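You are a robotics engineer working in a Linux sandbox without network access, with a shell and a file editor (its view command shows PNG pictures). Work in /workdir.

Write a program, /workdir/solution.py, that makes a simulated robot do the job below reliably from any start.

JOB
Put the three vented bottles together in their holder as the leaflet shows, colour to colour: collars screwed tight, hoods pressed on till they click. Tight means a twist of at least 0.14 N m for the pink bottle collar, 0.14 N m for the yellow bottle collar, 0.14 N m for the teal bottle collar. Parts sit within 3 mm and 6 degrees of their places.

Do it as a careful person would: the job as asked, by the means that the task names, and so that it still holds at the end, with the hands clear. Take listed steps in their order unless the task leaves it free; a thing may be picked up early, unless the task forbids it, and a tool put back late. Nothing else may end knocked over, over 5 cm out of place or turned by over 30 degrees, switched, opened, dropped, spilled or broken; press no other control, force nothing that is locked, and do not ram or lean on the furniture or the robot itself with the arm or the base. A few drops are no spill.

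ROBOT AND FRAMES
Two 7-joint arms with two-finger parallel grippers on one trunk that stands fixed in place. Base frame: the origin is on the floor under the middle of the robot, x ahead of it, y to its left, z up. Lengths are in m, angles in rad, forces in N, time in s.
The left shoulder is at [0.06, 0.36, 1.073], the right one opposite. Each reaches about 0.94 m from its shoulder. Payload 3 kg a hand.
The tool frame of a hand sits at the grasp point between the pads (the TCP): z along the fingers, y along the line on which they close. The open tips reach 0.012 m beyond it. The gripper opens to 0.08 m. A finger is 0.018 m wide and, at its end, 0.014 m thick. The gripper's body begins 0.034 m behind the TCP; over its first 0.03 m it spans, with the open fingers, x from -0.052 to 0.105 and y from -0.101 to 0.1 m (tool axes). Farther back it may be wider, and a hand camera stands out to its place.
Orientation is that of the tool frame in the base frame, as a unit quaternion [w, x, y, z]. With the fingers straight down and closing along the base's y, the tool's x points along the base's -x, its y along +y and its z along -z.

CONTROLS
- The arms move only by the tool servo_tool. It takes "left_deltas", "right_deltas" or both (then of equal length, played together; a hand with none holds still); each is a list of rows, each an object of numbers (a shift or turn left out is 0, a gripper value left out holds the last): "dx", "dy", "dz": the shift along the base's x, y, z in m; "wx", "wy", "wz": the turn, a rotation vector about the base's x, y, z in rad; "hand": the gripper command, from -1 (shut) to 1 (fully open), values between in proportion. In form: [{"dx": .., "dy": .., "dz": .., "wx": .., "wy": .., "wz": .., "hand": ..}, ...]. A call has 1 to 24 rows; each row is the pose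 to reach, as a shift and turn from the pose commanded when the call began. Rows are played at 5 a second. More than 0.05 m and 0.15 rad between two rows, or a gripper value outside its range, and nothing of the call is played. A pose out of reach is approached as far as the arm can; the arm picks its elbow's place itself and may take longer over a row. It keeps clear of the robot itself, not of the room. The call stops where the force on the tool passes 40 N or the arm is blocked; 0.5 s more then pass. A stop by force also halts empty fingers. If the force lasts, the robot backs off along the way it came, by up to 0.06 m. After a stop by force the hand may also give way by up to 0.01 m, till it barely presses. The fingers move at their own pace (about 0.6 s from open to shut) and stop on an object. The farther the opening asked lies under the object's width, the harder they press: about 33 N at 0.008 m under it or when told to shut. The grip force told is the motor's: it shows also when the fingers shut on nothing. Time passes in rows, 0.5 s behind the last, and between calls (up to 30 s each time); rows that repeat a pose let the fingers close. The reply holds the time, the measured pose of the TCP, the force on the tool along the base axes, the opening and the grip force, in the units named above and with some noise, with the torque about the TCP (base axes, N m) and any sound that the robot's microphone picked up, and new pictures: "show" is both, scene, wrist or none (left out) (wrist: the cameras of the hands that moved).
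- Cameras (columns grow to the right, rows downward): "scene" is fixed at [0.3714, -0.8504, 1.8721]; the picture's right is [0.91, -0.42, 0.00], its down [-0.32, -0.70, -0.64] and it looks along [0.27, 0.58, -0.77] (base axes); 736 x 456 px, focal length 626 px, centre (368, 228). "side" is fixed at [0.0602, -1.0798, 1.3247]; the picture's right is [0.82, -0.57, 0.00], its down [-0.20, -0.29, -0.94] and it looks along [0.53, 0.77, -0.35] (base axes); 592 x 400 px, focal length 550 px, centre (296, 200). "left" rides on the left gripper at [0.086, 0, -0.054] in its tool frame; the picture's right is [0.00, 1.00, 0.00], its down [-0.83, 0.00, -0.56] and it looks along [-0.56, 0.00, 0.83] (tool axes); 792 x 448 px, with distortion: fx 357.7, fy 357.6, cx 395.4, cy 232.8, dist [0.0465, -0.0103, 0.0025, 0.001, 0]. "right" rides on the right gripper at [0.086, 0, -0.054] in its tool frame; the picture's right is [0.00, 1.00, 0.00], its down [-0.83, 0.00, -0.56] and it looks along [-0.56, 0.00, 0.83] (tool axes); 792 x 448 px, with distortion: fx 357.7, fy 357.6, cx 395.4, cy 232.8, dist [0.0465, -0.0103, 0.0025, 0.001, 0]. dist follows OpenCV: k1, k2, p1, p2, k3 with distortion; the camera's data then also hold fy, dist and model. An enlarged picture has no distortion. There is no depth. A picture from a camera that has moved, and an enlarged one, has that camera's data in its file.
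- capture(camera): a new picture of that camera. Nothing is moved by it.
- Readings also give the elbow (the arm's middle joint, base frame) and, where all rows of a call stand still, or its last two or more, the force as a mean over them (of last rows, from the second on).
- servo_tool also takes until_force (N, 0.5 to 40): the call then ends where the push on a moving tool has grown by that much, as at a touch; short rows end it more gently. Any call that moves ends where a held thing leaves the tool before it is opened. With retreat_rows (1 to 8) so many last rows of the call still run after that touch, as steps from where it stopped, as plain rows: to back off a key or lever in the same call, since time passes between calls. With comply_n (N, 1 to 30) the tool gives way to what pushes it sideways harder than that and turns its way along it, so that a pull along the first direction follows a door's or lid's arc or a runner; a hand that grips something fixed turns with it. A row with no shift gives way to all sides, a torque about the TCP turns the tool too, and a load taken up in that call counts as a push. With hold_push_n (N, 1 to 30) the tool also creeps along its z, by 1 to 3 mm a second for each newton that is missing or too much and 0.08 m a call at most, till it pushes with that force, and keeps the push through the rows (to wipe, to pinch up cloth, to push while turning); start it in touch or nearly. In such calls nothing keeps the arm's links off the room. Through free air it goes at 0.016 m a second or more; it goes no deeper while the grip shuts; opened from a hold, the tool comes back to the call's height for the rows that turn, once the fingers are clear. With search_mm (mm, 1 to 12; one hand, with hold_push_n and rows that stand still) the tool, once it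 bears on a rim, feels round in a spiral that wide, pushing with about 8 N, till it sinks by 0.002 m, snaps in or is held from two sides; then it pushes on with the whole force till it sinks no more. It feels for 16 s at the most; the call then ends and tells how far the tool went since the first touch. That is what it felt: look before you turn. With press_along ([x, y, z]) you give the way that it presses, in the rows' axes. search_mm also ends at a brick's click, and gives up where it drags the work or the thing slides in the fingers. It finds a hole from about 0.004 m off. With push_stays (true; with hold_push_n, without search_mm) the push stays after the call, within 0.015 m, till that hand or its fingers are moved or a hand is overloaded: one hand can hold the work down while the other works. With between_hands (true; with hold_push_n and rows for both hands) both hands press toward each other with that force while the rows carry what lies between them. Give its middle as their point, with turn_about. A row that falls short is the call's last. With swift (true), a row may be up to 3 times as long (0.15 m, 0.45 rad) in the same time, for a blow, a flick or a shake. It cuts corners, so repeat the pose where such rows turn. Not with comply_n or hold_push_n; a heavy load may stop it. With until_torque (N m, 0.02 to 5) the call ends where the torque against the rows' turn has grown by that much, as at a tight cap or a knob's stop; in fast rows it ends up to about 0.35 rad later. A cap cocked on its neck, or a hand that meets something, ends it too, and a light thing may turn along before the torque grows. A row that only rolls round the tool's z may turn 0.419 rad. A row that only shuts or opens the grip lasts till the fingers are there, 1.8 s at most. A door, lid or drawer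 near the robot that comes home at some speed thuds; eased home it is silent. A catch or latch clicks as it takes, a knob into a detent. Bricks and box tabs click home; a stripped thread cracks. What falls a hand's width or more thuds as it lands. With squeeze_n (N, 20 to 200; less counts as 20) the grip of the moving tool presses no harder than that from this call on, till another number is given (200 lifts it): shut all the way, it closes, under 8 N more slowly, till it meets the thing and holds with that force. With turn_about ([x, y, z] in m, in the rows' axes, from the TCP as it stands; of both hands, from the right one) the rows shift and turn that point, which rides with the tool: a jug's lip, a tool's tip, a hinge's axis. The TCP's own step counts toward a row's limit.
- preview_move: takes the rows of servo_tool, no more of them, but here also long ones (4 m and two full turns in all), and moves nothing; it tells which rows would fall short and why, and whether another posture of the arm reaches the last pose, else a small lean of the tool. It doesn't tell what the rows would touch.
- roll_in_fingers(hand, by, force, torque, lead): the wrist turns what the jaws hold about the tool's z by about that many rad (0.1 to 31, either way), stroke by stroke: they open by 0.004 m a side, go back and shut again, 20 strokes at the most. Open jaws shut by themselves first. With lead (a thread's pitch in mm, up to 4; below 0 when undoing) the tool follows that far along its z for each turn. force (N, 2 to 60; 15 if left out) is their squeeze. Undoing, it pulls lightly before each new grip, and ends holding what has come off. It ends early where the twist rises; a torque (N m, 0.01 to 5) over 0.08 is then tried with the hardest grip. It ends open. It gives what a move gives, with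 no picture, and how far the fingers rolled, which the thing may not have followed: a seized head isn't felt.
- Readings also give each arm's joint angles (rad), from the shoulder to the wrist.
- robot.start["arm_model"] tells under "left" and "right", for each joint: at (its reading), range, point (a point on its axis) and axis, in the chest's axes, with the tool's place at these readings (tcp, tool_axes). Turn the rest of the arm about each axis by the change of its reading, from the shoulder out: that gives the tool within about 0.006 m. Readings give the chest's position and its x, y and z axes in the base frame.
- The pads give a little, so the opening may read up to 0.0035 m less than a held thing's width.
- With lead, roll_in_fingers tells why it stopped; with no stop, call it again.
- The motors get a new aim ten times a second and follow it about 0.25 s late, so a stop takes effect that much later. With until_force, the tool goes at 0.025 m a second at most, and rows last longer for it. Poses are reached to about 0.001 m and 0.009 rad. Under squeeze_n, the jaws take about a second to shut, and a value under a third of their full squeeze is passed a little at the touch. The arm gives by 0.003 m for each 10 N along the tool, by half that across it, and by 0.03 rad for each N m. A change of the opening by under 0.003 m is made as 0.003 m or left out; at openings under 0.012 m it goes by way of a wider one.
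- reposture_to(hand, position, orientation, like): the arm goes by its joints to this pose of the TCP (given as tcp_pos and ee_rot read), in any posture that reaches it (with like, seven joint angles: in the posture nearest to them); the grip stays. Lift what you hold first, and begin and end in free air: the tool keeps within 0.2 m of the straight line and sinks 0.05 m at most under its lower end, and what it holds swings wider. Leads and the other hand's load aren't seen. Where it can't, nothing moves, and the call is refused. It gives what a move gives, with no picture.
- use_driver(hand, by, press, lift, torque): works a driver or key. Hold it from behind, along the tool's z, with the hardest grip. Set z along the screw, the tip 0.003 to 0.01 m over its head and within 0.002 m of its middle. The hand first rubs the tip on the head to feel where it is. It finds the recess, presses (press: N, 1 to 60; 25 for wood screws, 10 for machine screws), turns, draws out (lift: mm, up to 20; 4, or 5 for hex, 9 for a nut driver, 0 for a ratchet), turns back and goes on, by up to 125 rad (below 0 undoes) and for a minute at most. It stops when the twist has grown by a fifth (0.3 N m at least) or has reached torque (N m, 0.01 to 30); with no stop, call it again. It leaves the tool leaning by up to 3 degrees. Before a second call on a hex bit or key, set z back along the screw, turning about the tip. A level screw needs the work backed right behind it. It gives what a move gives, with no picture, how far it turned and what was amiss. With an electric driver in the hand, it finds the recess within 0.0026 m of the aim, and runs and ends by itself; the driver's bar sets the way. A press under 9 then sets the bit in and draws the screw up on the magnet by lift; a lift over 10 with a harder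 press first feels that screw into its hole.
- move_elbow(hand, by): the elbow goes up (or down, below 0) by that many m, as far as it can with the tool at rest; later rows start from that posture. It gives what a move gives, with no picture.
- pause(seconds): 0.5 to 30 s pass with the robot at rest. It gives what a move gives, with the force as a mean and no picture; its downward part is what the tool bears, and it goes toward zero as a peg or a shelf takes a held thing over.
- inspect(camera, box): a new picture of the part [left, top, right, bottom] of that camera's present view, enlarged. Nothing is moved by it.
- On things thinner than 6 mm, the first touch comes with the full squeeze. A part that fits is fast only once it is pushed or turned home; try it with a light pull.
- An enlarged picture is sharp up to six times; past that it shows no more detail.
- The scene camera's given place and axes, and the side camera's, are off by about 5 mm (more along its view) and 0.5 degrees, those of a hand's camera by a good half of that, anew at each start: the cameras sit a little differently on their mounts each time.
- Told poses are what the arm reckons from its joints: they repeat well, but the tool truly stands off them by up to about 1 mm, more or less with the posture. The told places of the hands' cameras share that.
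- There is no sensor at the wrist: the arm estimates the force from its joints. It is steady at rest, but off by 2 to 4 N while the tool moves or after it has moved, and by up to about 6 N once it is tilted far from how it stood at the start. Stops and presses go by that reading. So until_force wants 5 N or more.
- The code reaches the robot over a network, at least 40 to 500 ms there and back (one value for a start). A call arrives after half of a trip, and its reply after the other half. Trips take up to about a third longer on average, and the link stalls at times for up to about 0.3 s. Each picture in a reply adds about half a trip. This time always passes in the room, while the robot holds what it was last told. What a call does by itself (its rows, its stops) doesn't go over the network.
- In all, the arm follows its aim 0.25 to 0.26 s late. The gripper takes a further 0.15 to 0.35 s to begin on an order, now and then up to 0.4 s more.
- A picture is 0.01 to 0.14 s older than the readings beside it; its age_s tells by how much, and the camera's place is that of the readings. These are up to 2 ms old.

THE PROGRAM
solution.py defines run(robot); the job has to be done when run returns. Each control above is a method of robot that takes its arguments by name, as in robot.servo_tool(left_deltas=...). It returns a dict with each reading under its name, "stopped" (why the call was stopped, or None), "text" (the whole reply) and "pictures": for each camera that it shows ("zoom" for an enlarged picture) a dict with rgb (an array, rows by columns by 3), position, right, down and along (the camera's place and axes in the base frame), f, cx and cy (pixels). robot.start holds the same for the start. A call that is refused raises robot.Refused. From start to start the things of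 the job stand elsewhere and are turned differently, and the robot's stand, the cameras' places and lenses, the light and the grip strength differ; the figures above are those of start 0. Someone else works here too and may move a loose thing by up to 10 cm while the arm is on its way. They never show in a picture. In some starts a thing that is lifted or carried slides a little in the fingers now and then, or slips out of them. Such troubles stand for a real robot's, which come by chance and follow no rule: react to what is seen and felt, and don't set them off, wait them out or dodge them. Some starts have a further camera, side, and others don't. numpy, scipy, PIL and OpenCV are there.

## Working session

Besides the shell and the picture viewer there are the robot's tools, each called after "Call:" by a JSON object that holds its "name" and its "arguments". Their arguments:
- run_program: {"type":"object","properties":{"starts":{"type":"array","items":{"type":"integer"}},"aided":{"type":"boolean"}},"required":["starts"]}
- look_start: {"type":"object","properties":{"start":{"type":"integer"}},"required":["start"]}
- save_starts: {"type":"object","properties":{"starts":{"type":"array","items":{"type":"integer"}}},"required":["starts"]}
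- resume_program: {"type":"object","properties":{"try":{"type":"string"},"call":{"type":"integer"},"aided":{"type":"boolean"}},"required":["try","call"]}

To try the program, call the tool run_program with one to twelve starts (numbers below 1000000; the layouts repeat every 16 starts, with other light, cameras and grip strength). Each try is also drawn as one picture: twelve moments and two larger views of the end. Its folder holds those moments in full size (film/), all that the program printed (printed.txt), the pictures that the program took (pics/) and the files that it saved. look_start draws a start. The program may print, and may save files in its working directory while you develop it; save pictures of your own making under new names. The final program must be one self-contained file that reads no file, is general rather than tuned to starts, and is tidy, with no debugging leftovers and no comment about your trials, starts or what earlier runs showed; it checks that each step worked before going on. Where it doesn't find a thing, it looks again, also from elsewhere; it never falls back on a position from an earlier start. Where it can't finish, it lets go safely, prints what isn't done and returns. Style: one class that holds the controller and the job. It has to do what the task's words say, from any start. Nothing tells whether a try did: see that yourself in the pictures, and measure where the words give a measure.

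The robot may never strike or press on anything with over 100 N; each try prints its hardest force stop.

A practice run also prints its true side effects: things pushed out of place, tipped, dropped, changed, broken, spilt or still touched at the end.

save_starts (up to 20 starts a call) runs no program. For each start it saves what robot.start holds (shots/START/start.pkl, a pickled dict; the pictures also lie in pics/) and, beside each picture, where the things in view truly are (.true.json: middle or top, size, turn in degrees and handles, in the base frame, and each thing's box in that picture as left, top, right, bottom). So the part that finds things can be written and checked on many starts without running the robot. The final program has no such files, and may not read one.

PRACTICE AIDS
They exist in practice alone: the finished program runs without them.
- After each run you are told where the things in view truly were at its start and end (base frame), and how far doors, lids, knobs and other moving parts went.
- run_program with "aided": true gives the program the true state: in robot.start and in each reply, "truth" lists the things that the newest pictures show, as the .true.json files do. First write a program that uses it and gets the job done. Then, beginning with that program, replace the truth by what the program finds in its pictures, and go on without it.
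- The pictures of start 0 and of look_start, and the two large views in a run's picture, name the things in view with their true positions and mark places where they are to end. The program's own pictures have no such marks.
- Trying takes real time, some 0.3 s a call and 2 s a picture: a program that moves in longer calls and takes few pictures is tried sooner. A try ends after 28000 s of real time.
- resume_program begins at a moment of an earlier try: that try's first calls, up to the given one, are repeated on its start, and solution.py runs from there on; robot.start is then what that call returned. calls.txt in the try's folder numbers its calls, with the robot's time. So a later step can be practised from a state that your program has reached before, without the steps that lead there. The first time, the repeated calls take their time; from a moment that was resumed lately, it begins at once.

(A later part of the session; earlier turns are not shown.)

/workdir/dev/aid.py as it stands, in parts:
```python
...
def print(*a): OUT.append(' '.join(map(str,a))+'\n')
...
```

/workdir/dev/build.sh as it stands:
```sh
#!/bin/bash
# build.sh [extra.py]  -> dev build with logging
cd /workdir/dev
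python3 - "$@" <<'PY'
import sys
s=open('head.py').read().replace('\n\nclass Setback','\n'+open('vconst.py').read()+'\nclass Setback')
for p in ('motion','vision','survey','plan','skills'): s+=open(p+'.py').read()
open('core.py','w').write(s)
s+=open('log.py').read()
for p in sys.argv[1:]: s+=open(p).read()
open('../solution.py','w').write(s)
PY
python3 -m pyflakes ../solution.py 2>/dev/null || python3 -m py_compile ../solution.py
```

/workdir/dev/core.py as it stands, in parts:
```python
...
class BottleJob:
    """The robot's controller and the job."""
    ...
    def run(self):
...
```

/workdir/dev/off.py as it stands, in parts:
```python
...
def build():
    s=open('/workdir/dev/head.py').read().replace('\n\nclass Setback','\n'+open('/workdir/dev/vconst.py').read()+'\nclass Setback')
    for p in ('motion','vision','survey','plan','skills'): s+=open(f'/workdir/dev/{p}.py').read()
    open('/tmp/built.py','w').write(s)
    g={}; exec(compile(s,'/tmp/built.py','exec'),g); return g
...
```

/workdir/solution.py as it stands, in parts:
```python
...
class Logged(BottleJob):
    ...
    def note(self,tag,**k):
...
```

```bash
cd /workdir/dev; cat skills.py; cat log.py
```

```text
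    # ------------------------------------------------------------------ skills

    def holds(self, hand, part):
        low, high = PARTS[part.kind].held
        return low < self.opening(hand) < high and self.readings[hand + "_grasp_force"] > 3

    def view_from(self, hand, point, yaw, tilt, back, gap=None):
        """Stand back from a TCP position along the fingers and take a picture."""
        self.travel(hand, point - back * self.attitude(yaw, tilt)[:, 2], yaw, tilt, gap)
        return self.look(hand)

    def reach_in(self, hand, point, yaw, tilt):
        """Bring the open jaws round a part, feeling the last of the way."""
        self.arrive(hand, (point - 0.04 * self.attitude(yaw, tilt)[:, 2], yaw, tilt))
        self.arrive(hand, (point, yaw, tilt), step=0.005, until_force=7)

    def let_go(self, hand, gap):
        """Open the jaws and draw the fingers back."""
        self.jaws(hand, min(max(gap, self.opening(hand) + 0.012), 0.08))
        self.load = None
        self.shift(hand, -0.07 * self.aim[hand][1][:, 2], step=0.02)

    def lift(self, load):
        self.load = load
        stopped = self.shift(load.hand, 0.012 * UP, step=0.006)
        if stopped:
            raise Setback(stopped)

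    def note_grip(self, plan, held):
        """Keep a held part's pose in the axes of the tool."""
        point, axes = self.pose(plan.hand)
        plan.offset, plan.turn = axes.T @ (held.at - point), axes.T @ held.axes

    def pick(self, plan):
        """Close in on a part by the pictures, grip it, see how it sits in the fingers and lift it."""
        hand, part, yaw, tilt = plan.hand, plan.part, plan.pick.yaw, plan.pick.tilt
        shape, planned = PARTS[part.kind], part.at.copy()
        for back in (0.085, 0.04):
            view = self.view_from(hand, self.grasp_point(part, yaw, tilt), yaw, tilt, back, shape.gap)
            if not self.spot(view, part) or np.linalg.norm(part.at - planned) > 0.008:
                raise Setback("it is not where it was")
        self.reach_in(hand, self.grasp_point(part, yaw, tilt), yaw, tilt)
        self.jaws(hand, 0.0, squeeze_n=shape.squeeze)
        if not self.holds(hand, part):
            raise Setback("the jaws missed it")
        view = self.look(hand)
        jaw = view.tool[1][:, 1]
        held = self.thing(part.kind, part.colour, part.at - jaw * (jaw @ (part.at - view.tool[0])), part.axes)
        held.bare = part.bare
        if part.kind == "teat":
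            held.axes = (np.eye(3) + min(self.opening(hand) / 0.0098 - 1, 0) * np.outer(jaw, jaw)) @ held.axes
        found = self.fit([view], held, self.freedom(0.001, lean=0.003, squash=0.05), 10)
        self.note_grip(plan, found if found.support > 0.4 else held)
        self.note("pick", found=found, held=held, plan=plan)
        self.lift(plan)

    def spot_held(self, view, plan):
        """See whether and how the part still sits in the fingers."""
        point, axes = view.tool
        held = self.thing(plan.part.kind, plan.part.colour, point + axes @ plan.offset, axes @ plan.turn)
        held.bare = True
        slides = np.zeros((6, 7))
        slides[:3, :3] = (axes * (0.002, 0.0005, 0.002)).T
        slides[3, :6] = 0.04 * np.r_[np.cross(axes[:, 1], held.at - point), axes[:, 1]]
        slides[4, :6] = 0.005 * np.r_[np.cross(axes[:, 0], held.at - point), axes[:, 0]]
        slides[5, 6] = 0.05 if held.kind == "teat" else 0.004
        found = self.fit([view], held, slides[[1, 2, 5]], 10)
        if found.support < 0.4 or np.linalg.norm(found.at - held.at) > 0.0022:
            far = self.fit([view], held, slides * np.c_[[4, 1, 4, 5, 4, 1]], 40)
            slid = max(self.fit([view], held, slides, 12), self.fit([view], far, slides, 8), key=lambda fit: fit.support)
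            found = slid if slid.support > found.support + 0.08 else found
        self.note("held", found=found, held=held, plan=plan)
        if found.support < 0.35:
            raise Setback("it is not to be seen in the fingers")
        self.note_grip(plan, found)

    def spot_seat(self, view, kind, well):
        """Where a part is to end: in its well, or on the axis of what is there already."""
        expected = self.seat(kind, well)
        if not self.track_holder(view) and not self.track_holder(self.view_of(view.hand, self.dot(well), 0.27)):
            self.find_holder()
        goal, stack = self.seat(kind, well), self.stack(well)
        if np.linalg.norm(goal - expected) > 0.01:
            raise Setback("the holder is not where it was")
        if stack:
            base = next(part for part in stack if part.kind == ("collar" if kind == "hood" else "bottle"))
            found = self.fit([view], base, self.freedom(0.001), 6)
            if found.support > 0.4 and np.linalg.norm((found.at - goal)[:2]) < 0.003:
                base.at = found.at
            goal[:2] = base.at[:2]
        return goal

    def put(self, plan):
        """Carry the held part over its goal, aim by the picture and lower it; if it catches, a little aside."""
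        hand, part, yaw, tilt = plan.hand, plan.part, plan.put.yaw, plan.put.tilt
        for aside in (0.0, 0.0013, -0.0013, 0.0):
            point = plan.goal - self.attitude(yaw, tilt) @ plan.offset
            rise = max(TABLE + TRAVEL - point[2], 0.08)
            back = rise / np.cos(tilt / 2)
            view = self.view_from(hand, point + max(rise - 0.01 - back * np.cos(tilt), 0) * UP, yaw, tilt, back)
            if not self.holds(hand, part):
                raise Setback("it left the fingers")
            self.spot_held(view, plan)
            if plan.well:
                plan.goal = self.spot_seat(view, part.kind, plan.well)
            upright = np.arctan2(-plan.turn[0, 2], -plan.turn[2, 2])
            if abs(upright - tilt) > 0.025:
                tilt = np.clip(upright, -1.1, 1.1)
            if self.lower(plan, yaw, tilt, aside):
                return
            self.shift(hand, (PARTS[part.kind].entry + 0.01) * UP, step=0.015)
        raise Setback("it does not go down")

    def lower(self, plan, yaw, tilt, aside):
        """Set the held part down by feel; says whether it got as far as it should."""
        hand, kind = plan.hand, plan.part.kind
        point = plan.goal - self.attitude(yaw, tilt) @ plan.offset - aside * self.attitude(yaw)[:, 0]
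        entry = point + (PARTS[kind].entry + 0.008) * UP
        self.arrive(hand, (np.r_[point[:2], max(self.aim[hand][0][2], entry[2])], yaw, tilt), (entry, yaw, tilt))
        self.clicked = False
        self.move(hand, (point - 0.004 * UP, yaw, tilt), step=0.005, until_force=6)
        short = self.pose(hand)[0][2] - point[2]
        self.note("lower", short=short, plan=plan)
        if not self.holds(hand, plan.part):
            raise Setback("it left the fingers")
        return short < {"teat": 0.013, "bottle": 0.025}.get(kind, 0.003) if plan.well else short < 0.004

    def press(self, hand):
        """Push the held hood down till it clicks: with a rising steady force, then with firmer strokes."""
        for push in (9, 16, 23, 30, 30):
            if not self.clicked:
                self.servo(hand, [self.aim[hand]] * 5, 0.0, hold_push_n=push, press_along=[0, 0, -1], squeeze_n=200)
                self.note("press", push=push, clicked=self.clicked)
        for step in (0.0015, 0.003):
            if not self.clicked:
                self.shift(hand, 0.002 * UP)
                self.shift(hand, -0.022 * UP, step=step, until_force=34)
                self.note("press", step=step, clicked=self.clicked)
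        return self.clicked

    def is_seated(self, view, part, well):
        """Whether a view shows the part straight and down on its seat; if so it joins that stack."""
        model = self.thing(part.kind, part.colour, self.spot_seat(view, part.kind, well))
        model.well = well
        found = self.fit([view], model, self.freedom(0.002, 0.001, 0.15 if part.kind in LAID_ON else 0.03), 12)
        self.note("seated", found=found, goal=model.at)
        if (found.support < (0.33 if part.kind == "bottle" else 0.5) or self.lean(found) > 0.08
                or np.linalg.norm((found.at - model.at)[:2]) > 0.0025 or abs(found.at[2] - model.at[2]) > 0.0025):
            return False
        part.at, part.axes, part.well = np.r_[found.at[:2], model.at[2]], np.eye(3), well
        part.bare = part.astray = False
        part.fast, part.turned = part.kind not in ("collar", "hood"), 0.0
        return True

    def carry(self, plan):
        """Take a part to its goal and see that it stays there."""
        hand, part = plan.hand, plan.part
        self.take_turn(hand)
        part.astray = True
        self.pick(plan)
        self.put(plan)
        part.at, part.axes, part.bare = plan.goal, np.eye(3), False
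        part.clicked = bool(plan.well) and part.kind == "hood" and self.press(hand)
        self.let_go(hand, PARTS[part.kind].gap)
        view = self.look(hand)
        if not (self.is_seated(view, part, plan.well) if plan.well else self.spot(view, part)):
            raise Setback("it did not stay as it was put")
        part.astray = False

    def pinch(self, grasp):
        """Take a part as it lies, closing the jaws no farther than it needs."""
        hand, part, yaw, tilt, point = grasp.hand, grasp.part, grasp.yaw, grasp.tilt, grasp.point
        self.take_turn(hand)
        part.astray, planned = True, part.at + grasp.height * part.axes[:, 2]
        view = self.view_from(hand, point, yaw, tilt, 0.075, grasp.gap)
        if not self.ways_out(part):
            there = self.spot(view, part)
            point = point + part.at + grasp.height * part.axes[:, 2] - planned
            if not there or np.linalg.norm(point - grasp.point) > 0.008:
                raise Setback("it is not where it was")
        self.reach_in(hand, point, yaw, tilt)
        for gap in np.arange(grasp.gap - 0.008, max(grasp.gap - 0.04, 0.002), -0.003):
            self.jaws(hand, gap, squeeze_n=20)
            if self.readings[hand + "_grasp_force"] > 8:
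                self.note("pinch")
                self.note_grip(grasp, part)
                return
        raise Setback("the jaws missed it")

    def draw_out(self, part):
        """Slide a part out from under the rack's plate."""
        grasp = self.plan_draw(part)
        self.note("draw", grasp=grasp)
        hand, yaw, tilt = grasp.hand, grasp.yaw, grasp.tilt
        self.pinch(grasp)
        start = self.aim[hand][0]
        self.move(hand, (start + grasp.way * (0.1, 0.1, 1), yaw, tilt), (start + grasp.way, yaw, tilt),
                  step=0.005, until_force=10)
        part.at = part.at + (self.pose(hand)[0] - start) * (1, 1, 0)
        self.note("pinch")
        if self.pose(hand)[0][2] > start[2] + 0.004:
            self.shift(hand, -grasp.way[2] * UP, step=0.005, until_force=6)
        self.let_go(hand, grasp.gap)

    def set_right(self, grasp):
        """Bring a part to the free spot, turned as near upright as one grip allows."""
        hand, end = grasp.hand, grasp.release
        self.note("right", grasp=grasp)
        self.pinch(grasp)
        self.lift(grasp)
        self.travel(hand, end.point + 0.06 * UP, end.yaw, end.tilt)
        self.arrive(hand, (end.point + 0.015 * UP, end.yaw, end.tilt), step=0.02)
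        self.move(hand, (end.point - 0.001 * UP, end.yaw, end.tilt), step=0.005, until_force=7)
        self.note("pinch")
        grasp.part.at = end.spot
        self.let_go(hand, grasp.gap)

    def press_again(self, hood):
        """Take hold of a hood that sits on its collar without having clicked, and press it home."""
        if not hood.clicked:
            boxes = self.obstacles(self.stack(hood.well))
            stances = [(self.stance(hand, hood, tilt, boxes), hand) for hand in HANDS for tilt in TILTS[:5]]
            stance, hand = min(stances, key=lambda option: option[0].cost)
            if stance.cost == np.inf:
                raise Setback("no hand reaches it")
            yaw, tilt, gap = stance.yaw, stance.tilt, PARTS["hood"].gap
            self.take_turn(hand)
            view = self.view_from(hand, self.grasp_point(hood, yaw, tilt), yaw, tilt, 0.08, gap)
            hood.at = self.spot_seat(view, "hood", hood.well)
            self.reach_in(hand, self.grasp_point(hood, yaw, tilt), yaw, tilt)
            self.jaws(hand, 0.0, squeeze_n=200)
            self.clicked = False
            hood.clicked = self.holds(hand, hood) and self.press(hand)
            self.let_go(hand, gap)
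        hood.fast = hood.clicked

    def stroke(self, hand, around, end, firm):
        """Turn the held collar toward a yaw under a push; gives the turn made and whether the twist stopped it."""
        for force in (5, 11, 17) if firm else (4, 8):
            push = dict(hold_push_n=force, press_along=[0, 0, -1])
            self.servo(hand, [self.aim[hand]] * 2, **push)
        start = self.angles(hand)[0]
        yaws = np.linspace(start, end, int((start - end) / (0.09 if firm else 0.14)) + 2)[1:25]
        drift = self.aim[hand][0] - around(start)[0]
        poses = [(point + drift, self.attitude(yaw, tilt)) for point, yaw, tilt in map(around, yaws)]
        stopped = self.servo(hand, poses, until_torque=0.24 if firm else 0.5, **push)["stopped"]
        return start - self.angles(hand)[0], "torque" in (stopped or "")

    def screw(self, collar):
        """Run a collar down its thread and tighten it, pushing the bottle down so that it doesn't spin."""
        plan = self.plan_strokes(collar)
        hand, tilt, gap = plan.hand, plan.tilt, PARTS["collar"].gap
        self.note("strokes", plan=plan)
        self.take_turn(hand)
        middle = np.clip(0.0, plan.end, plan.start)
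        view = self.view_from(hand, self.grasp_point(collar, middle, tilt), middle, tilt, 0.07, gap)
        target = self.thing("collar", collar.colour, self.spot_seat(view, "collar", collar.well) - 0.001 * UP)

        def around(yaw):
            return self.grasp_point(target, yaw, tilt), yaw, tilt

        self.arrive(hand, (around(plan.start)[0] - 0.07 * self.attitude(plan.start, tilt)[:, 2], plan.start, tilt))
        self.reach_in(hand, *around(plan.start))
        self.jaws(hand, 0.0, squeeze_n=200)
        stops, limit, tight = 0, collar.turned + 17, False
        for _ in range(40):
            if tight or collar.turned > limit:
                break
            if self.angles(hand)[0] - plan.end < 0.45 or not self.holds(hand, collar):
                self.jaws(hand, gap)
                self.arrive(hand, *[around(yaw) for yaw in np.linspace(self.angles(hand)[0], plan.start, 8)[1:]])
                self.jaws(hand, 0.0, squeeze_n=200)
            if not self.holds(hand, collar):
                raise Setback("the jaws missed it")
            turn, stopped = self.stroke(hand, around, plan.end, firm=collar.turned > 6.5)
            collar.turned += turn
            stops = (stops + 1 if turn < 0.4 else 1) if stopped else 0
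            tight = stops >= (2 if collar.turned > COLLAR_TURN else 6)
            self.note("stroke", turned=collar.turned, stops=stops)
        self.let_go(hand, gap)
        view = self.view_from(hand, self.grasp_point(target, middle, tilt), middle, tilt, 0.07)
        goal = self.spot_seat(view, "collar", collar.well) - COLLAR_TRAVEL * UP
        found = self.fit([view], self.thing("collar", collar.colour, goal), self.freedom(0.0005, 0.003, 0.02), 12)
        self.note("screwed", found=found, goal=goal)
        collar.at = np.r_[found.at[:2], goal[2]]
        collar.fast = tight and found.support > 0.45 and found.at[2] - goal[2] < 0.0025

    # ----------------------------------------------------------------- the job

    def set_down(self, load):
        """Lower what a hand still holds onto the free spot, or a vent into its rack."""
        hand, part = load.hand, load.part
        tilt = np.clip(np.arctan2(-load.turn[0, 2], -load.turn[2, 2]), -0.7, 0.45)
        axes = self.attitude(0.0, tilt)
        held = self.thing(part.kind, part.colour, axes @ load.offset, axes @ load.turn)
        if part.kind == "vent" and self.lean(held) < 0.15 and self.holds(hand, part):
            point = self.free_spot("vent") - held.at
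        else:
            point = self.free_spot() - np.r_[held.at[:2], self.body(held)[:, 2].min()]
        self.travel(hand, point + (PARTS[part.kind].entry + 0.012) * UP, 0.0, tilt)
        self.move(hand, (point - 0.012 * UP, 0.0, tilt), step=0.005, until_force=6)

    def free_hand(self):
        """After a setback: set down what the working hand still holds, and draw it back."""
        hand, load = self.load.hand if self.load else self.busy, self.load
        if load:
            self.fell = True
            with suppress(Setback):
                self.jaws(hand, None)
                if self.opening(hand) > 0.003 and self.readings[hand + "_grasp_force"] > 3:
                    self.take_turn(hand)
                    self.set_down(load)
            load.part.at = self.aim[hand][0].copy()
        if load or self.aim[hand][0][2] < TABLE + TRAVEL - 0.02:
            self.let_go(hand, 0.0)

    def find_again(self, part):
        """Find a part whose place is in doubt: on a stack near by, or anywhere else."""
        for well, yaw in product(self.open_wells(part.kind), (0.0, 0.5)):
            seat = self.seat(part.kind, well)
            if part.colour in (None, well) and np.linalg.norm((part.at - seat)[:2]) < 0.045:
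                if self.is_seated(self.view_of(self.nearer(seat), seat, 0.17, yaw * np.sign(seat[1]), 0.1), part, well):
                    return
        if not self.relocate(part):
            part.tries += TRIES // 3

    def waiting(self):
        """The parts to turn to next: those that are astray, else those of the first step that isn't through."""
        parts = [part for part in self.parts if not part.fast and part.tries < TRIES]
        groups = [[part for part in parts if part.astray]]
        for kind in STEPS:
            wells = self.open_wells(kind)
            groups.append([part for part in parts if part.kind == kind
                           and (part.well or any(part.colour in (None, well) for well in wells))])
        return next(filter(None, groups), [])

    def advance(self, parts):
        """Do the next thing for one of the waiting parts."""
        part = min(parts, key=lambda part: (not part.well, part.tries))
        plan = None if part.astray or part.well else self.plan(parts)
        part = plan.part if plan else part
        part.tries += 1
        if part.astray:
            self.find_again(part)
        elif part.well:
            fasten = self.screw if part.kind == "collar" else self.press_again
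            fasten(part)
        elif plan.cost < NO_WAY:
            self.note("plan", plan=plan)
            self.carry(plan)
        else:
            self.note("plan", plan=plan)
            try:
                if self.ways_out(part):
                    self.draw_out(part)
                else:
                    self.set_right(self.plan_righting(part))
            except Setback:
                part.astray = True
                raise

    def run(self):
        try:
            self.survey()
            self.note("survey")
            while parts := self.waiting():
                try:
                    self.advance(parts)
                except Setback as trouble:
                    self.note("SETBACK", why=str(trouble)[:90])
                    self.free_hand()
        except Setback as trouble:
            print("Stopped:", trouble)
        for hand in HANDS:
            with suppress(Setback):
                self.park(hand)
        for well in COLOURS:
            missing = STEPS[sum(part.fast for part in self.stack(well)):]
            print(f"{well} bottle:", "not done: " + ", ".join(missing) if missing else "done")

import pickle,traceback,time as _time
OUT=[]
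_print=print
def say(*a): OUT.append(' '.join(map(str,a))+'\n')
def short(s): return '' if not s else ('TORQUE' if 'torque grew' in s else 'TOUCH' if 'as was asked' in s else s[:100])
NAMES={'bottle':'vented','vent':'vent tube','teat':'teat','collar':'collar','hood':'hood'}
LIFT={'bottle':0.043,'vent':-0.017,'teat':0.017,'collar':0.0108,'hood':0.018}
mm=lambda a:'('+' '.join('%.1f'%x for x in np.ravel(a)*1000)+')'
class Logged(BottleJob):
    log=None; truth=None; lasthand='left'; lastreply=None
    def true(self,p):
        c=[(np.array(t['centre'])-LIFT[p.kind]*p.axes[:,2],t) for t in self.truth or [] if NAMES[p.kind] in t['name'] and (p.colour is None or p.colour in t['name'])]
        if not c: return ''
        a,t=min(c,key=lambda x:np.linalg.norm(x[0]-p.at)); return f"err{mm(p.at-a)} tt{t['tilt']}"
    def note(self,tag,**k):
        h=self.lasthand; r=self.readings; out=[]; f=k.get('found'); p=k.get('plan')
        if tag=='survey':
            out=[f"holder {self.holder.round(4)} n={len(self.parts)} mounts {[mm(m) for m in self.mounts.values()]} trays",*[f"{t.at[:2].round(3)} {np.arctan2(t.axes[1,0],t.axes[0,0]):.3f} s{t.support:.2f}" for t in self.trays],'rack',mm([(q.at-self.rack.at)@self.rack.axes[:,1] for q in self.parts if q.kind=='vent'])]
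            self.truth=self.robot.start.get('truth'); out+=['\n  ',' '.join(q.kind[0]+self.true(q)[3:-4] for q in self.parts)] if self.truth else []
        elif tag=='plan':
            out=[p.part.colour,p.part.kind,p.part.at.round(3),'lean%.2f'%self.lean(p.part),'c%.1f'%p.cost]+([p.hand,'->',p.well,'pick %.2f %.2f put %.2f %.2f'%(p.pick.yaw,p.pick.tilt,p.put.yaw,p.put.tilt)] if p.cost<1e3 else [])
        elif 'grasp' in k:
            q=k['grasp']; out=[q.part.colour,q.part.kind,q.hand,'c%.1f yaw%.2f tilt%.2f h%.3f d%.3f'%(q.cost,q.yaw,q.tilt,q.height,q.depth)]+([mm(q.way)] if tag=='draw' else ['-> %d yaw%.2f tilt%.2f z%.3f'%(q.release.degrees,q.release.yaw,q.release.tilt,q.release.point[2])])
        elif tag=='strokes': out=[p.hand,'%.2f %.2f..%.2f'%(p.tilt,p.start,p.end)]
        else:
            if f is not None:
                ref=k['held'].at if 'held' in k else k['goal']; d=f.at-ref
                if 'held' in k: d=self.pose(p.hand)[1].T@d
                out+=[f"d{mm(d)} lean{self.lean(f):.3f} det{np.linalg.det(f.axes):.2f} s{f.support:.2f}/{f.seen:.2f}",self.true(f)]
            out+=[f"{n}={np.round(v,4) if isinstance(v,(float,np.ndarray)) else v}" for n,v in k.items() if n not in('found','held','plan','goal','way')]
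            if tag in('lower','stroke','press','pick','pinch'): out.append(f"F{r[h+'_wrist_force']} z{r[h+'_tcp_pos'][2]} o{r[h+'_opening']} g{r[h+'_grasp_force']} {short(self.lastreply['stopped'])}")
        say(f"[{r['clock']:.0f}]",tag,*out)
    def servo(self,hand,poses,gap=None,**o):
        self.lasthand=hand
        r=self.lastreply=super().servo(hand,poses,gap,**o)
        ex=[l for l in r['text'].split('\n') if l and not l.startswith(('left','right','chest','clock','stop','truth'))]
        if ex or (r['stopped'] and 'asked' not in r['stopped']): say(f"[{r['clock']:.0f}] !!",hand,r[hand+'_tcp_pos'],r[hand+'_opening'],[e[:150] for e in ex],short(r['stopped']))
        return r
    def read_view(self,hand,picture):
        if self.log is None: self.log=[]
        p=dict(picture); p['rgb']=cv2.imencode('.jpg',p['rgb'][...,::-1],[cv2.IMWRITE_JPEG_QUALITY,96,cv2.IMWRITE_JPEG_SAMPLING_FACTOR,cv2.IMWRITE_JPEG_SAMPLING_FACTOR_444])[1]
        self.truth=self.readings.get('truth')
        state=pickle.dumps({k:getattr(self,k) for k in('mounts','gains','holder','slots','trays','rack','parts','layout')})
        self.log.append(dict(hand=hand,pic=p,pose=self.pose(hand),opening=self.opening(hand),truth=self.truth,clock=self.readings['clock'],state=state,stack=[f.name for f in traceback.extract_stack()[-7:-2]]))
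        return super().read_view(hand,picture)
    def dump(self):
        pickle.dump(dict(log=self.log or []),open('log.pkl','wb')); open('out.txt','w').write(''.join(OUT))
def run(robot):
    job=JOB(robot)
    try: job.run()
    except Exception: say(traceback.format_exc()); print('CRASH')
    finally: say('cpu',_time.process_time()); job.dump()
JOB=Logged
```

```bash
cd /workdir/dev; cat > final.py <<'EOF'
"""final.py: core.py without the note() calls + plain run() -> /workdir/solution.py"""
import ast, subprocess
subprocess.run(['./build.sh'], cwd='/workdir/dev', check=True)
src = open('/workdir/dev/core.py').read()
lines = src.split('\n')
drop = set()
for node in ast.walk(ast.parse(src)):
    if isinstance(node, ast.Expr) and isinstance(node.value, ast.Call) and getattr(node.value.func, 'attr', '') == 'note':
        drop |= set(range(node.lineno - 1, node.end_lineno))
out = '\n'.join(l for i, l in enumerate(lines) if i not in drop).rstrip('\n')
out += '\n\n\ndef run(robot):\n    BottleJob(robot).run()\n'
assert 'self.note(' not in out
compile(out, 'solution.py', 'exec')
open('/workdir/solution.py', 'w').write(out)
print(len(out.split('\n')), 'lines; long:', [i + 1 for i, l in enumerate(out.split('\n')) if len(l) > 120])
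EOF
python3 final.py; python3 -m pyflakes ../solution.py; cat x_inject.py; cat off.py; cat ed.py; cat mkresume.py
```

```text
1514 lines; long: [504, 844, 1059, 1106, 1217]

class Inject(Logged):
    """practice only: lets go of some carried parts on the way"""
    KINDS=STEPS; rng=None
    def put(self,plan):
        if self.rng is None:
            self.rng=np.random.default_rng(int(abs(self.holder[0])*1e6)%9973+SEED); self.todo={k:int(self.rng.integers(3)) for k in self.KINDS}
        k=plan.part.kind
        if k in self.todo:
            self.todo[k]-=1
            if self.todo[k]==-1:
                hand=plan.hand; start=self.aim[hand][0]; y,t=self.angles(hand); s=self.rng.uniform(-0.6,1.0)
                goal=plan.goal-self.attitude(plan.put.yaw,plan.put.tilt)@plan.offset; H=TABLE+TRAVEL
                if s<0: self.move(hand,(np.r_[start[:2],H+s/0.6*(H-start[2])],y,t))
                else: self.move(hand,(np.r_[start[:2],H],y,t),(np.r_[start[:2]+s*(goal-start)[:2],H],y+s*(plan.put.yaw-y),t+s*(plan.put.tilt-t)))
                self.jaws(hand,min(self.opening(hand)+0.012,0.08)); self.jaws(hand,0.0)
                say('[%.0f] DROP'%self.readings['clock'],plan.part.colour,k,'s%.2f'%s,self.aim[hand][0].round(3))
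                raise Setback('injected')
        return super().put(plan)
SEED=0
JOB=Inject
"""offline harness"""
import sys,pickle,time,subprocess; sys.path.insert(0,'/workdir/dev')
from util import *
def build():
    s=open('/workdir/dev/head.py').read().replace('\n\nclass Setback','\n'+open('/workdir/dev/vconst.py').read()+'\nclass Setback')
    for p in ('motion','vision','survey','plan','skills'): s+=open(f'/workdir/dev/{p}.py').read()
    open('/tmp/built.py','w').write(s)
    g={}; exec(compile(s,'/tmp/built.py','exec'),g); return g
def job(g,l=None):
    j=object.__new__(g['BottleJob']); j.gains={h:np.ones(3,np.float32) for h in ('left','right')}; j.mounts={h:np.zeros(6) for h in ('left','right')}
    j.parts=[]; j.bad_poses=[]; j.rack=None; j.trays=[]; j.note=lambda *a,**k:None
    j.shoulder={'left':np.array([0.06,0.36,1.073]),'right':np.array([0.06,-0.36,1.073])}
    if l: j.__dict__.update(pickle.loads(l['state']))
    return j
def view(j,l):
    j.pose=lambda h:l['pose']; j.opening=lambda h:l['opening']
    p=dict(l['pic']); p['rgb']=img(l)[...,::-1]; return j.read_view(l['hand'],p)
def draw(j,v,things,crop=None,z=3):
    im=np.clip(v.rgb[...,::-1]*(0.7+0.3*v.clear[...,None]),0,255).astype(np.uint8); im=cv2.resize(im,None,fx=z,fy=z,interpolation=cv2.INTER_CUBIC)
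    allp=[]
    for t in things:
        for sp,pl,n,tint in j.outline(v,t):
            f,c=j.edges(v,pl,n,tint,3); allp.append(pl)
            for p,d in zip(pl,f): cv2.circle(im,(p*z).astype(int).tolist(),1,(0,255,0) if abs(d)<1.3 else (0,0,255),-1)
    if crop:
        a=np.concatenate(allp); c=((a.min(0)+a.max(0))/2*z).astype(int); h=crop*z//2
        im=cv2.copyMakeBorder(im,h,h,h,h,0); c=np.clip(c,0,[792*z,448*z]); im=im[c[1]:c[1]+2*h,c[0]:c[0]+2*h]
    return im
def listing(L):
    for i,l in enumerate(L): print(i,round(l['clock']),l['hand'],l['stack'][-3:])
def edit(f,*pairs):
    s=open(f).read()
    for a,b in pairs:
        assert s.count(a)==1,(f,a,s.count(a))
        s=s.replace(a,b)
    open(f,'w').write(s)
# mkresume.py RUN clock > extra : class Resumed with the state of the last picture before that time
import sys,base64; from util import *
L=[l for l in getlog(sys.argv[1]) if l['clock']<=float(sys.argv[2])]
print(f'''
import base64
STATE=pickle.loads(base64.b64decode({base64.b64encode(L[-1]['state'])!r}))
class Resumed(Logged):
    def __init__(self,robot):
        robot.start.setdefault('arm_model',{{h:{{'point':[[0.06,0.36*SIDE[h],0]]}} for h in HANDS}})
        robot.start.setdefault('chest position',[0,0,1.073])
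        super().__init__(robot); self.__dict__.update(STATE)
        if self.layout is None:
            self.layout=self.footing(self.holder)
            if (self.trays[0].at-self.rack.at)@self.rack.axes[:,1]<0: self.rack.axes=self.rack.axes*(-1,-1,1)
            for p in self.parts: p.__dict__.update(fast=bool(p.well),astray=False,clicked=False,turned=0.0,tries=0)
    def survey(self): pass
JOB=Resumed
''')
python3.13: No module named pyflakes
```

Call:
{"name": "run_program", "arguments": {"starts": [100,102], "aided": false}}

```text
start 100: the program ran to its end; ended at 882 s after 533 calls; force stops 0; side effects: none; picture: runs/026_start100/film.png
truly, at the start (base frame, m): bamboo bottle holder middle [0.782, 0.113, 0.758], turned -90.0 degrees; pink vented bottle middle [0.752, 0.353, 0.787], turned -90.0 degrees; blue vent tube middle [0.667, -0.112, 0.78], turned -90.0 degrees; latex teat middle [0.667, -0.187, 0.761], turned -90.0 degrees; yellow vented bottle middle [0.837, 0.353, 0.787], turned -90.0 degrees; blue vent tube middle [0.752, -0.112, 0.78], turned -90.0 degrees; latex teat middle [0.752, -0.187, 0.761], turned -90.0 degrees; teal vented bottle middle [0.667, 0.353, 0.787], turned -90.0 degrees; blue vent tube middle [0.837, -0.112, 0.78], turned -90.0 degrees; latex teat middle [0.837, -0.187, 0.761], turned -90.0 degrees; pink bottle collar middle [0.837, -0.265, 0.755], turned -135.0 degrees; pink bottle hood middle [0.837, 0.446, 0.762], turned -135.0 degrees; yellow bottle collar middle [0.667, -0.265, 0.755], turned -135.0 degrees; yellow bottle hood middle [0.752, 0.446, 0.762], turned -135.0 degrees; teal bottle collar middle [0.752, -0.265, 0.755], turned -135.0 degrees; teal bottle hood middle [0.667,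 0.446, 0.762], turned -135.0 degrees
truly, at the end (base frame, m): bamboo bottle holder middle [0.783, 0.113, 0.758], turned -90.0 degrees; pink vented bottle middle [0.794, 0.203, 0.791], turned -137.0 degrees; blue vent tube middle [0.795, 0.112, 0.816], turned -129.0 degrees; latex teat middle [0.795, 0.112, 0.853], turned -81.0 degrees; yellow vented bottle middle [0.795, 0.113, 0.791], turned -123.0 degrees; blue vent tube middle [0.794, 0.202, 0.816], turned -109.0 degrees; latex teat middle [0.794, 0.203, 0.853], turned -147.0 degrees; teal vented bottle middle [0.794, 0.022, 0.791], turned 139.0 degrees; blue vent tube middle [0.794, 0.023, 0.816], turned 160.0 degrees; latex teat middle [0.794, 0.022, 0.853], turned 148.0 degrees; pink bottle collar middle [0.794, 0.203, 0.836], turned 47.0 degrees; pink bottle hood middle [0.794, 0.203, 0.859], turned -177.0 degrees; yellow bottle collar middle [0.795, 0.113, 0.836], turned 64.0 degrees; yellow bottle hood middle [0.795, 0.113, 0.859], turned 177.0 degrees; teal bottle collar middle [0.794, 0.022, 0.836], turned -133.0 degrees; teal bottle hood middle [0.794, 0.022, 0.859], turned -93.0 degrees
pink bottle: done
yellow bottle: done
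teal bottle: done

start 102: the program ran to its end; ended at 871 s after 444 calls; force stops 0; side effects: none; picture: runs/026_start102/film.png
truly, at the start (base frame, m): bamboo bottle holder middle [0.677, 0.006, 0.758], turned -90.0 degrees; pink vented bottle middle [0.646, 0.247, 0.787], turned -90.0 degrees; blue vent tube middle [0.561, -0.218, 0.78], turned -90.0 degrees; latex teat middle [0.561, -0.293, 0.761], turned -90.0 degrees; yellow vented bottle middle [0.731, 0.247, 0.787], turned -90.0 degrees; blue vent tube middle [0.646, -0.218, 0.78], turned -90.0 degrees; latex teat middle [0.646, -0.293, 0.761], turned -90.0 degrees; teal vented bottle middle [0.561, 0.247, 0.787], turned -90.0 degrees; blue vent tube middle [0.731, -0.218, 0.78], turned -90.0 degrees; latex teat middle [0.731, -0.293, 0.761], turned -90.0 degrees; pink bottle collar middle [0.731, -0.371, 0.755], turned -135.0 degrees; pink bottle hood middle [0.731, 0.34, 0.762], turned -135.0 degrees; yellow bottle collar middle [0.561, -0.371, 0.755], turned -135.0 degrees; yellow bottle hood middle [0.646, 0.34, 0.762], turned -135.0 degrees; teal bottle collar middle [0.646, -0.371, 0.755], turned -135.0 degrees; teal bottle hood middle [0.561, 0.34, 0.762], turned -135.0 degrees
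truly, at the end (base frame, m): bamboo bottle holder middle [0.678, 0.006, 0.758], turned -91.0 degrees; pink vented bottle middle [0.69, 0.097, 0.791], turned -111.0 degrees; blue vent tube middle [0.69, 0.097, 0.816], turned -113.0 degrees; latex teat middle [0.69, 0.006, 0.853], turned -145.0 degrees; yellow vented bottle middle [0.689, 0.006, 0.791], turned -131.0 degrees; blue vent tube middle [0.689, 0.006, 0.816], turned -130.0 degrees; teal vented bottle middle [0.688, -0.084, 0.791], turned -97.0 degrees; blue vent tube middle [0.689, -0.085, 0.816], turned -97.0 degrees; pink bottle collar middle [0.69, 0.097, 0.836], turned 60.0 degrees; pink bottle hood middle [0.69, 0.097, 0.859], turned -93.0 degrees; yellow bottle collar middle [0.689, 0.006, 0.836], turned 61.0 degrees; yellow bottle hood middle [0.689, 0.006, 0.859], turned -87.0 degrees; teal bottle collar middle [0.688, -0.084, 0.836], turned -13.0 degrees; teal bottle hood middle [0.688, -0.084, 0.859], turned 179.0 degrees; grey teat tray middle [0.647, -0.294, 0.769], turned -90.0 degrees; grey bottle tray middle [0.646, 0.292, 0.747], turned -90.0 degrees
pink bottle: done
yellow bottle: done
teal bottle: done
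```

View /workdir/runs/026_start102/film.png

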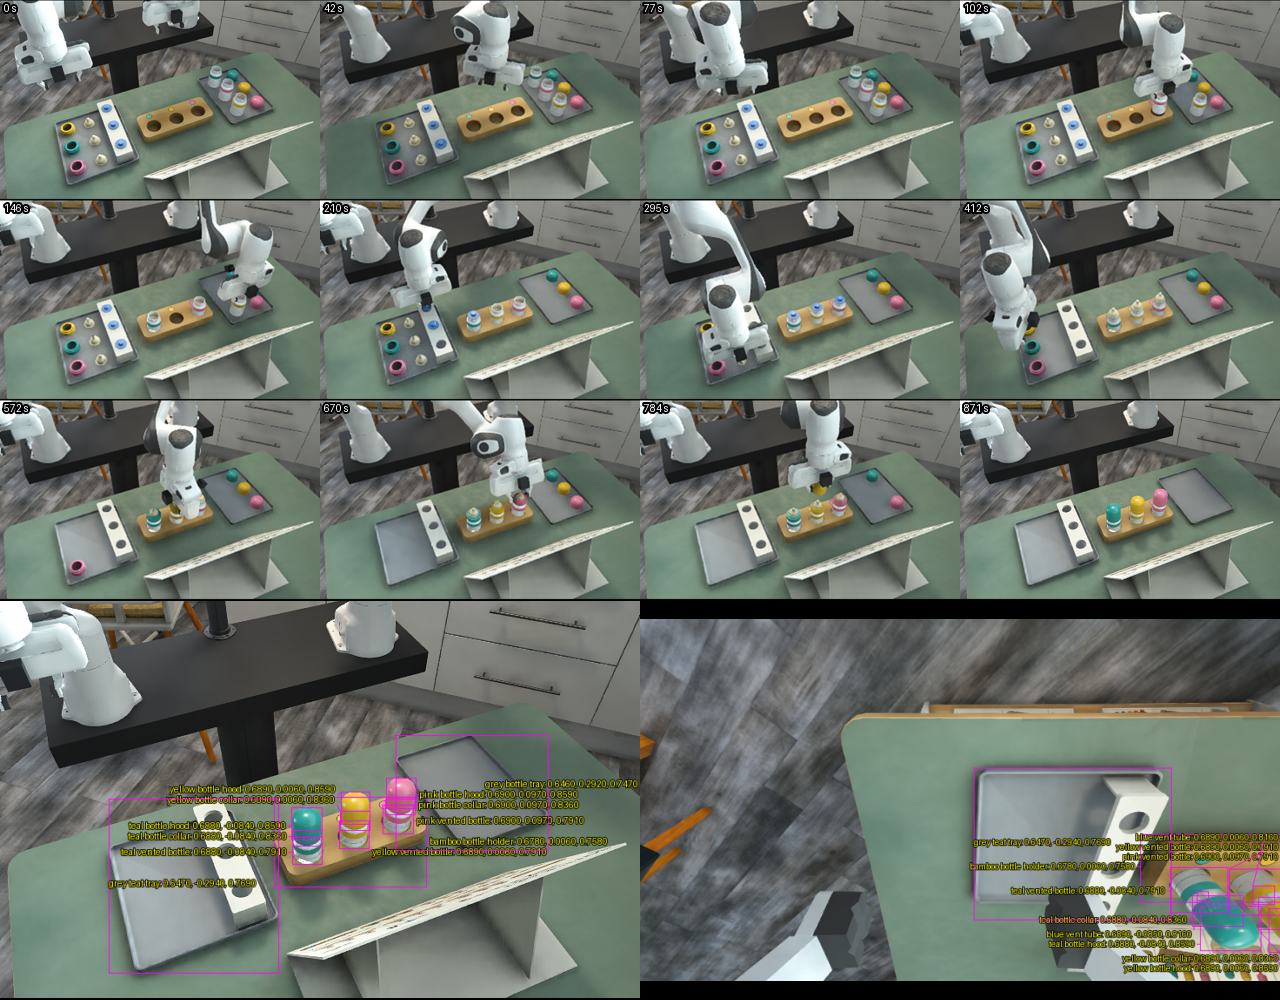

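```bash
cd /workdir; ls runs/026_start102 runs/026_start102/pics | head -30; tail -5 runs/026_start102/calls.txt; cat runs/026_start102/printed.txt | head; du -sh runs
```

```text
runs/026_start102:
calls.txt
film
film.png
pics
printed.txt
solution.py

runs/026_start102/pics:
000_left.json
000_left.png
000_right.json
000_right.png
000_scene.json
000_scene.png
000_side.json
000_side.png
003_left.json
003_left.png
006_left.json
006_left.png
008_left.json
008_left.png
011_left.json
011_left.png
014_left.json
014_left.png
016_left.json
016_left.png
019_left.json
440 862.1 s servo_tool
441 864.5 s servo_tool
442 866.2 s servo_tool
443 866.6 s capture
444 871.2 s servo_tool
pink bottle: done
yellow bottle: done
teal bottle: done
639M	runs
```

```bash
cd /workdir/dev; cat util.py; ls -la ../runs/025_start0 ../runs/023_start0 ../runs/024_start0; grep -n -B8 -A12 "^\[590\]" ../runs/023_start0/out.txt | cut -c1-220 | head -50; cat t_held.py
```

```text
import json,cv2,numpy as np
def load(p):
    c=json.load(open(p+'.json'))
    for k in ('position','right','down','along','dist'):
        if k in c: c[k]=np.array(c[k],float)
    c['rgb']=cv2.imread(p+'.png')[...,::-1].copy()
    return c
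def proj(c,P):
    d=np.asarray(P,float)-c['position']; z=d@c['along']; x=d@c['right']/z; y=d@c['down']/z
    if 'dist' in c:
        k1,k2,p1,p2,k3=c['dist']; r=x*x+y*y; g=1+r*(k1+r*(k2+r*k3))
        x,y=x*g+2*p1*x*y+p2*(r+2*x*x), y*g+p1*(r+2*y*y)+2*p2*x*y
    return np.stack([c['cx']+c['f']*x,c['cy']+c.get('fy',c['f'])*y],-1)
def plane(c,o,a,b,w,h,res):
    u,v=np.meshgrid((np.arange(w)-w/2)*res,(np.arange(h)-h/2)*res)
    uv=proj(c,np.array(o)+u[...,None]*np.array(a)+v[...,None]*np.array(b)).astype(np.float32)
    return cv2.remap(c['rgb'],uv[...,0]-.5,uv[...,1]-.5,cv2.INTER_CUBIC)[...,::-1].copy()
def grid(im,step,every=2):
    h,w=im.shape[:2]; o=im.copy()
    for k in range(-40,41):
        col=(0,0,255) if k==0 else ((255,0,0) if k%every==0 else (90,90,90))
        cv2.line(o,(w//2+k*step,0),(w//2+k*step,h),col,1); cv2.line(o,(0,h//2+k*step),(w,h//2+k*step),col,1)
    return cv2.addWeighted(im,.7,o,.3,0)
def sheet(ims,cols,path,size=None):
    if size: ims=[cv2.resize(i,size,interpolation=cv2.INTER_AREA) for i in ims]
    ims=list(ims)
    while len(ims)%cols: ims.append(np.zeros_like(ims[0]))
    cv2.imwrite(path,np.vstack([np.hstack(ims[i:i+cols]) for i in range(0,len(ims),cols)]))
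import pickle
def getlog(run):
    d=pickle.load(open(f'/workdir/runs/{run}/log.pkl','rb'))
    for l in d['log']: l['jpg']=l['pic']['rgb']
    return d['log']
def img(l): return cv2.imdecode(l['jpg'],1)
../runs/023_start0:
total 1988
drwxr-xr-x  2 agent agent    4096 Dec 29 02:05 .
drwxr-xr-x 55 agent agent    4096 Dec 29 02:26 ..
-rw-r--r--  1 agent agent   19280 Jan  1  1970 calls.txt
-rw-r--r--  1 agent agent 1882384 Jan  1  1970 film.png
-rw-r--r--  1 agent agent   24545 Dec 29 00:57 out.txt
-rw-r--r--  1 agent agent      98 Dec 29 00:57 printed.txt
-rw-r--r--  1 agent agent   91579 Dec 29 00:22 solution.py

../runs/024_start0:
total 1232
drwxr-xr-x  4 agent agent    4096 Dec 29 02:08 .
drwxr-xr-x 55 agent agent    4096 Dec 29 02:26 ..
-rw-r--r--  1 agent agent      63 Jan  1  1970 calls.txt
drwxr-xr-x  2 agent agent    4096 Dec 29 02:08 film
-rw-r--r--  1 agent agent 1133656 Jan  1  1970 film.png
-rw-r--r--  1 agent agent      23 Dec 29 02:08 log.pkl
-rw-r--r--  1 agent agent    1063 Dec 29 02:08 out.txt
drwxr-xr-x  2 agent agent    4096 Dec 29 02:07 pics
-rw-r--r--  1 agent agent     558 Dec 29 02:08 printed.txt
-rw-r--r--  1 agent agent   91391 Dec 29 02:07 solution.py

../runs/025_start0:
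total 2996
drwxr-xr-x  4 agent agent    4096 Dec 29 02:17 .
drwxr-xr-x 55 agent agent    4096 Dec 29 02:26 ..
-rw-r--r--  1 agent agent    8014 Jan  1  1970 calls.txt
drwxr-xr-x  2 agent agent    4096 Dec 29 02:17 film
-rw-r--r--  1 agent agent 1870942 Jan  1  1970 film.png
drwxr-xr-x  2 agent agent    4096 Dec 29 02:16 pics
-rw-r--r--  1 agent agent       6 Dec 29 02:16 printed.txt
-rw-r--r--  1 agent agent   90543 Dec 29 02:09 solution.py
-rw-r--r--  1 agent agent 1069925 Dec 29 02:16 start.pkl
88-[541] DROP yellow collar s-0.38 [ 0.684 -0.346  0.833]
89-[541] SETBACK why=injected
90-[551] guess d(0.2 0.1 0.0) lean0.000 det1.00 s0.95/1.00 err(-1.5 -0.5 -0.2) tt0 at=[ 0.6835 -0.3435  0.744 ] like=1.3435
91-[551] plan yellow collar [ 0.683 -0.343  0.744] lean0.00 c5.6 right -> yellow pick -0.57 0.44 put 0.00 0.44
92-[563] SETBACK why=stopped in row 8 (right hand): the force on the tool changed by as much as was asked; the 
93-[572] guess d(0.4 0.8 0.0) lean0.000 det1.00 s0.69/1.00 err(-1.0 -0.1 -0.2) tt0 at=[ 0.681  -0.3481  0.744 ] like=0.997
94-[572] plan yellow collar [ 0.681 -0.348  0.744] lean0.00 c4.3 right -> yellow pick -0.88 0.26 put 0.60 0.26
95-[585] pick d(-0.1 -0.6 0.0) lean0.002 det1.00 s0.99/0.75 err(-1.2 0.7 -0.2) tt0 F[-0.6, 1.7, 1.0] z0.7614 o0.0496 g33.1 
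96:[590] held d(-5.3 0.8 4.0) lean0.044 det1.00 s0.60/0.82 err(4.2 1.8 -2.9) tt0
97-[595] lower short=0.0072 F[-0.2, 1.0, 0.5] z0.8564 o0.0496 g32.3 TOUCH
98-[597] held d(0.0 -0.4 0.7) lean0.007 det1.00 s0.41/0.83 err(4.2 1.4 -2.9) tt2
99-[602] lower short=0.0063 F[0.9, 0.6, 0.3] z0.8561 o0.0496 g32.6 TOUCH
100-[604] held d(-0.0 0.0 -0.4) lean0.015 det1.00 s0.41/0.82 err(4.2 2.0 -2.9) tt1
101-[608] lower short=0.0133 F[0.6, 1.8, -2.2] z0.8627 o0.0496 g32.5 TOUCH
102-[612] held d(4.0 1.3 -2.5) lean0.025 det1.00 s0.62/0.77 err(-0.6 0.5 -1.3) tt1
103-[616] lower short=0.018 F[-0.2, 2.0, 1.8] z0.8659 o0.0496 g32.5 TOUCH
104-[617] SETBACK why=it does not go down
105-[634] doubt kind=teat colour=None
106-[638] guess d(0.9 -0.0 -1.4) lean0.050 det1.00 s0.99/1.00 err(0.7 -1.4 1.3) tt4 at=[6.572e-01 5.000e-04 7.426e-01] like=1.3839
107-[641] seated d(0.1 -0.0 -0.0) lean0.000 det1.00 s0.02/1.00 err(1.6 88.9 -0.0) tt0
108-[643] seated d(-0.4 -0.1 -0.1) lean0.032 det1.00 s0.06/1.00 err(1.4 89.1 -0.1) tt0
from t_cal import *
ims=[]
for run in ('009_start1','010_start12','010_start2','010_start10'):
  L,j=setup(run); n={}
  for i,l in enumerate(L):
    if l['hand']=='scene' or l['stack'][-2]!='put' or abs(l['pose'][0][2]-0.935)>0.003: continue
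    tcp,ax=l['pose']; P=truth(l['truth']); t=min(P,key=lambda t:np.linalg.norm(t.at-tcp+0.02*UP))
    if t.at[2]<0.86: continue
    v=view(j,l); t.bare=True; best=None
    for sq in ((1,0.9,0.8,0.7,0.6) if t.kind=='teat' else (1,)):
        t.axes=np.eye(3)-(1-sq)*np.outer(ax[:,1],ax[:,1])
        f=j.fit([v],t,j.freedom(0.005,0.004,0.03)); f.sq=sq
        if best is None or f.support>best.support: best=f
    f=best; n[t.kind]=n.get(t.kind,0)+1
    if n[t.kind]>2: continue
    print(run[4:],i,l['hand'][0],t.kind,'err tool',(ax.T@(f.at-t.at)*1000).round(1),'y',round(1000*(f.at-tcp)@ax[:,1],1),'lean',f.axes[:2,2].round(3),t.tilt,round(f.seen,2),round(f.support,2),f.sq,l['opening'])
    if run=='010_start12' and n[t.kind]==1 or (t.kind=='teat' and run=='009_start1' and n[t.kind]==1): ims.append(cv2.resize(draw(j,v,[f],280),(500,500),interpolation=cv2.INTER_AREA))
sheet(ims,3,'/tmp/v/a.png')
```

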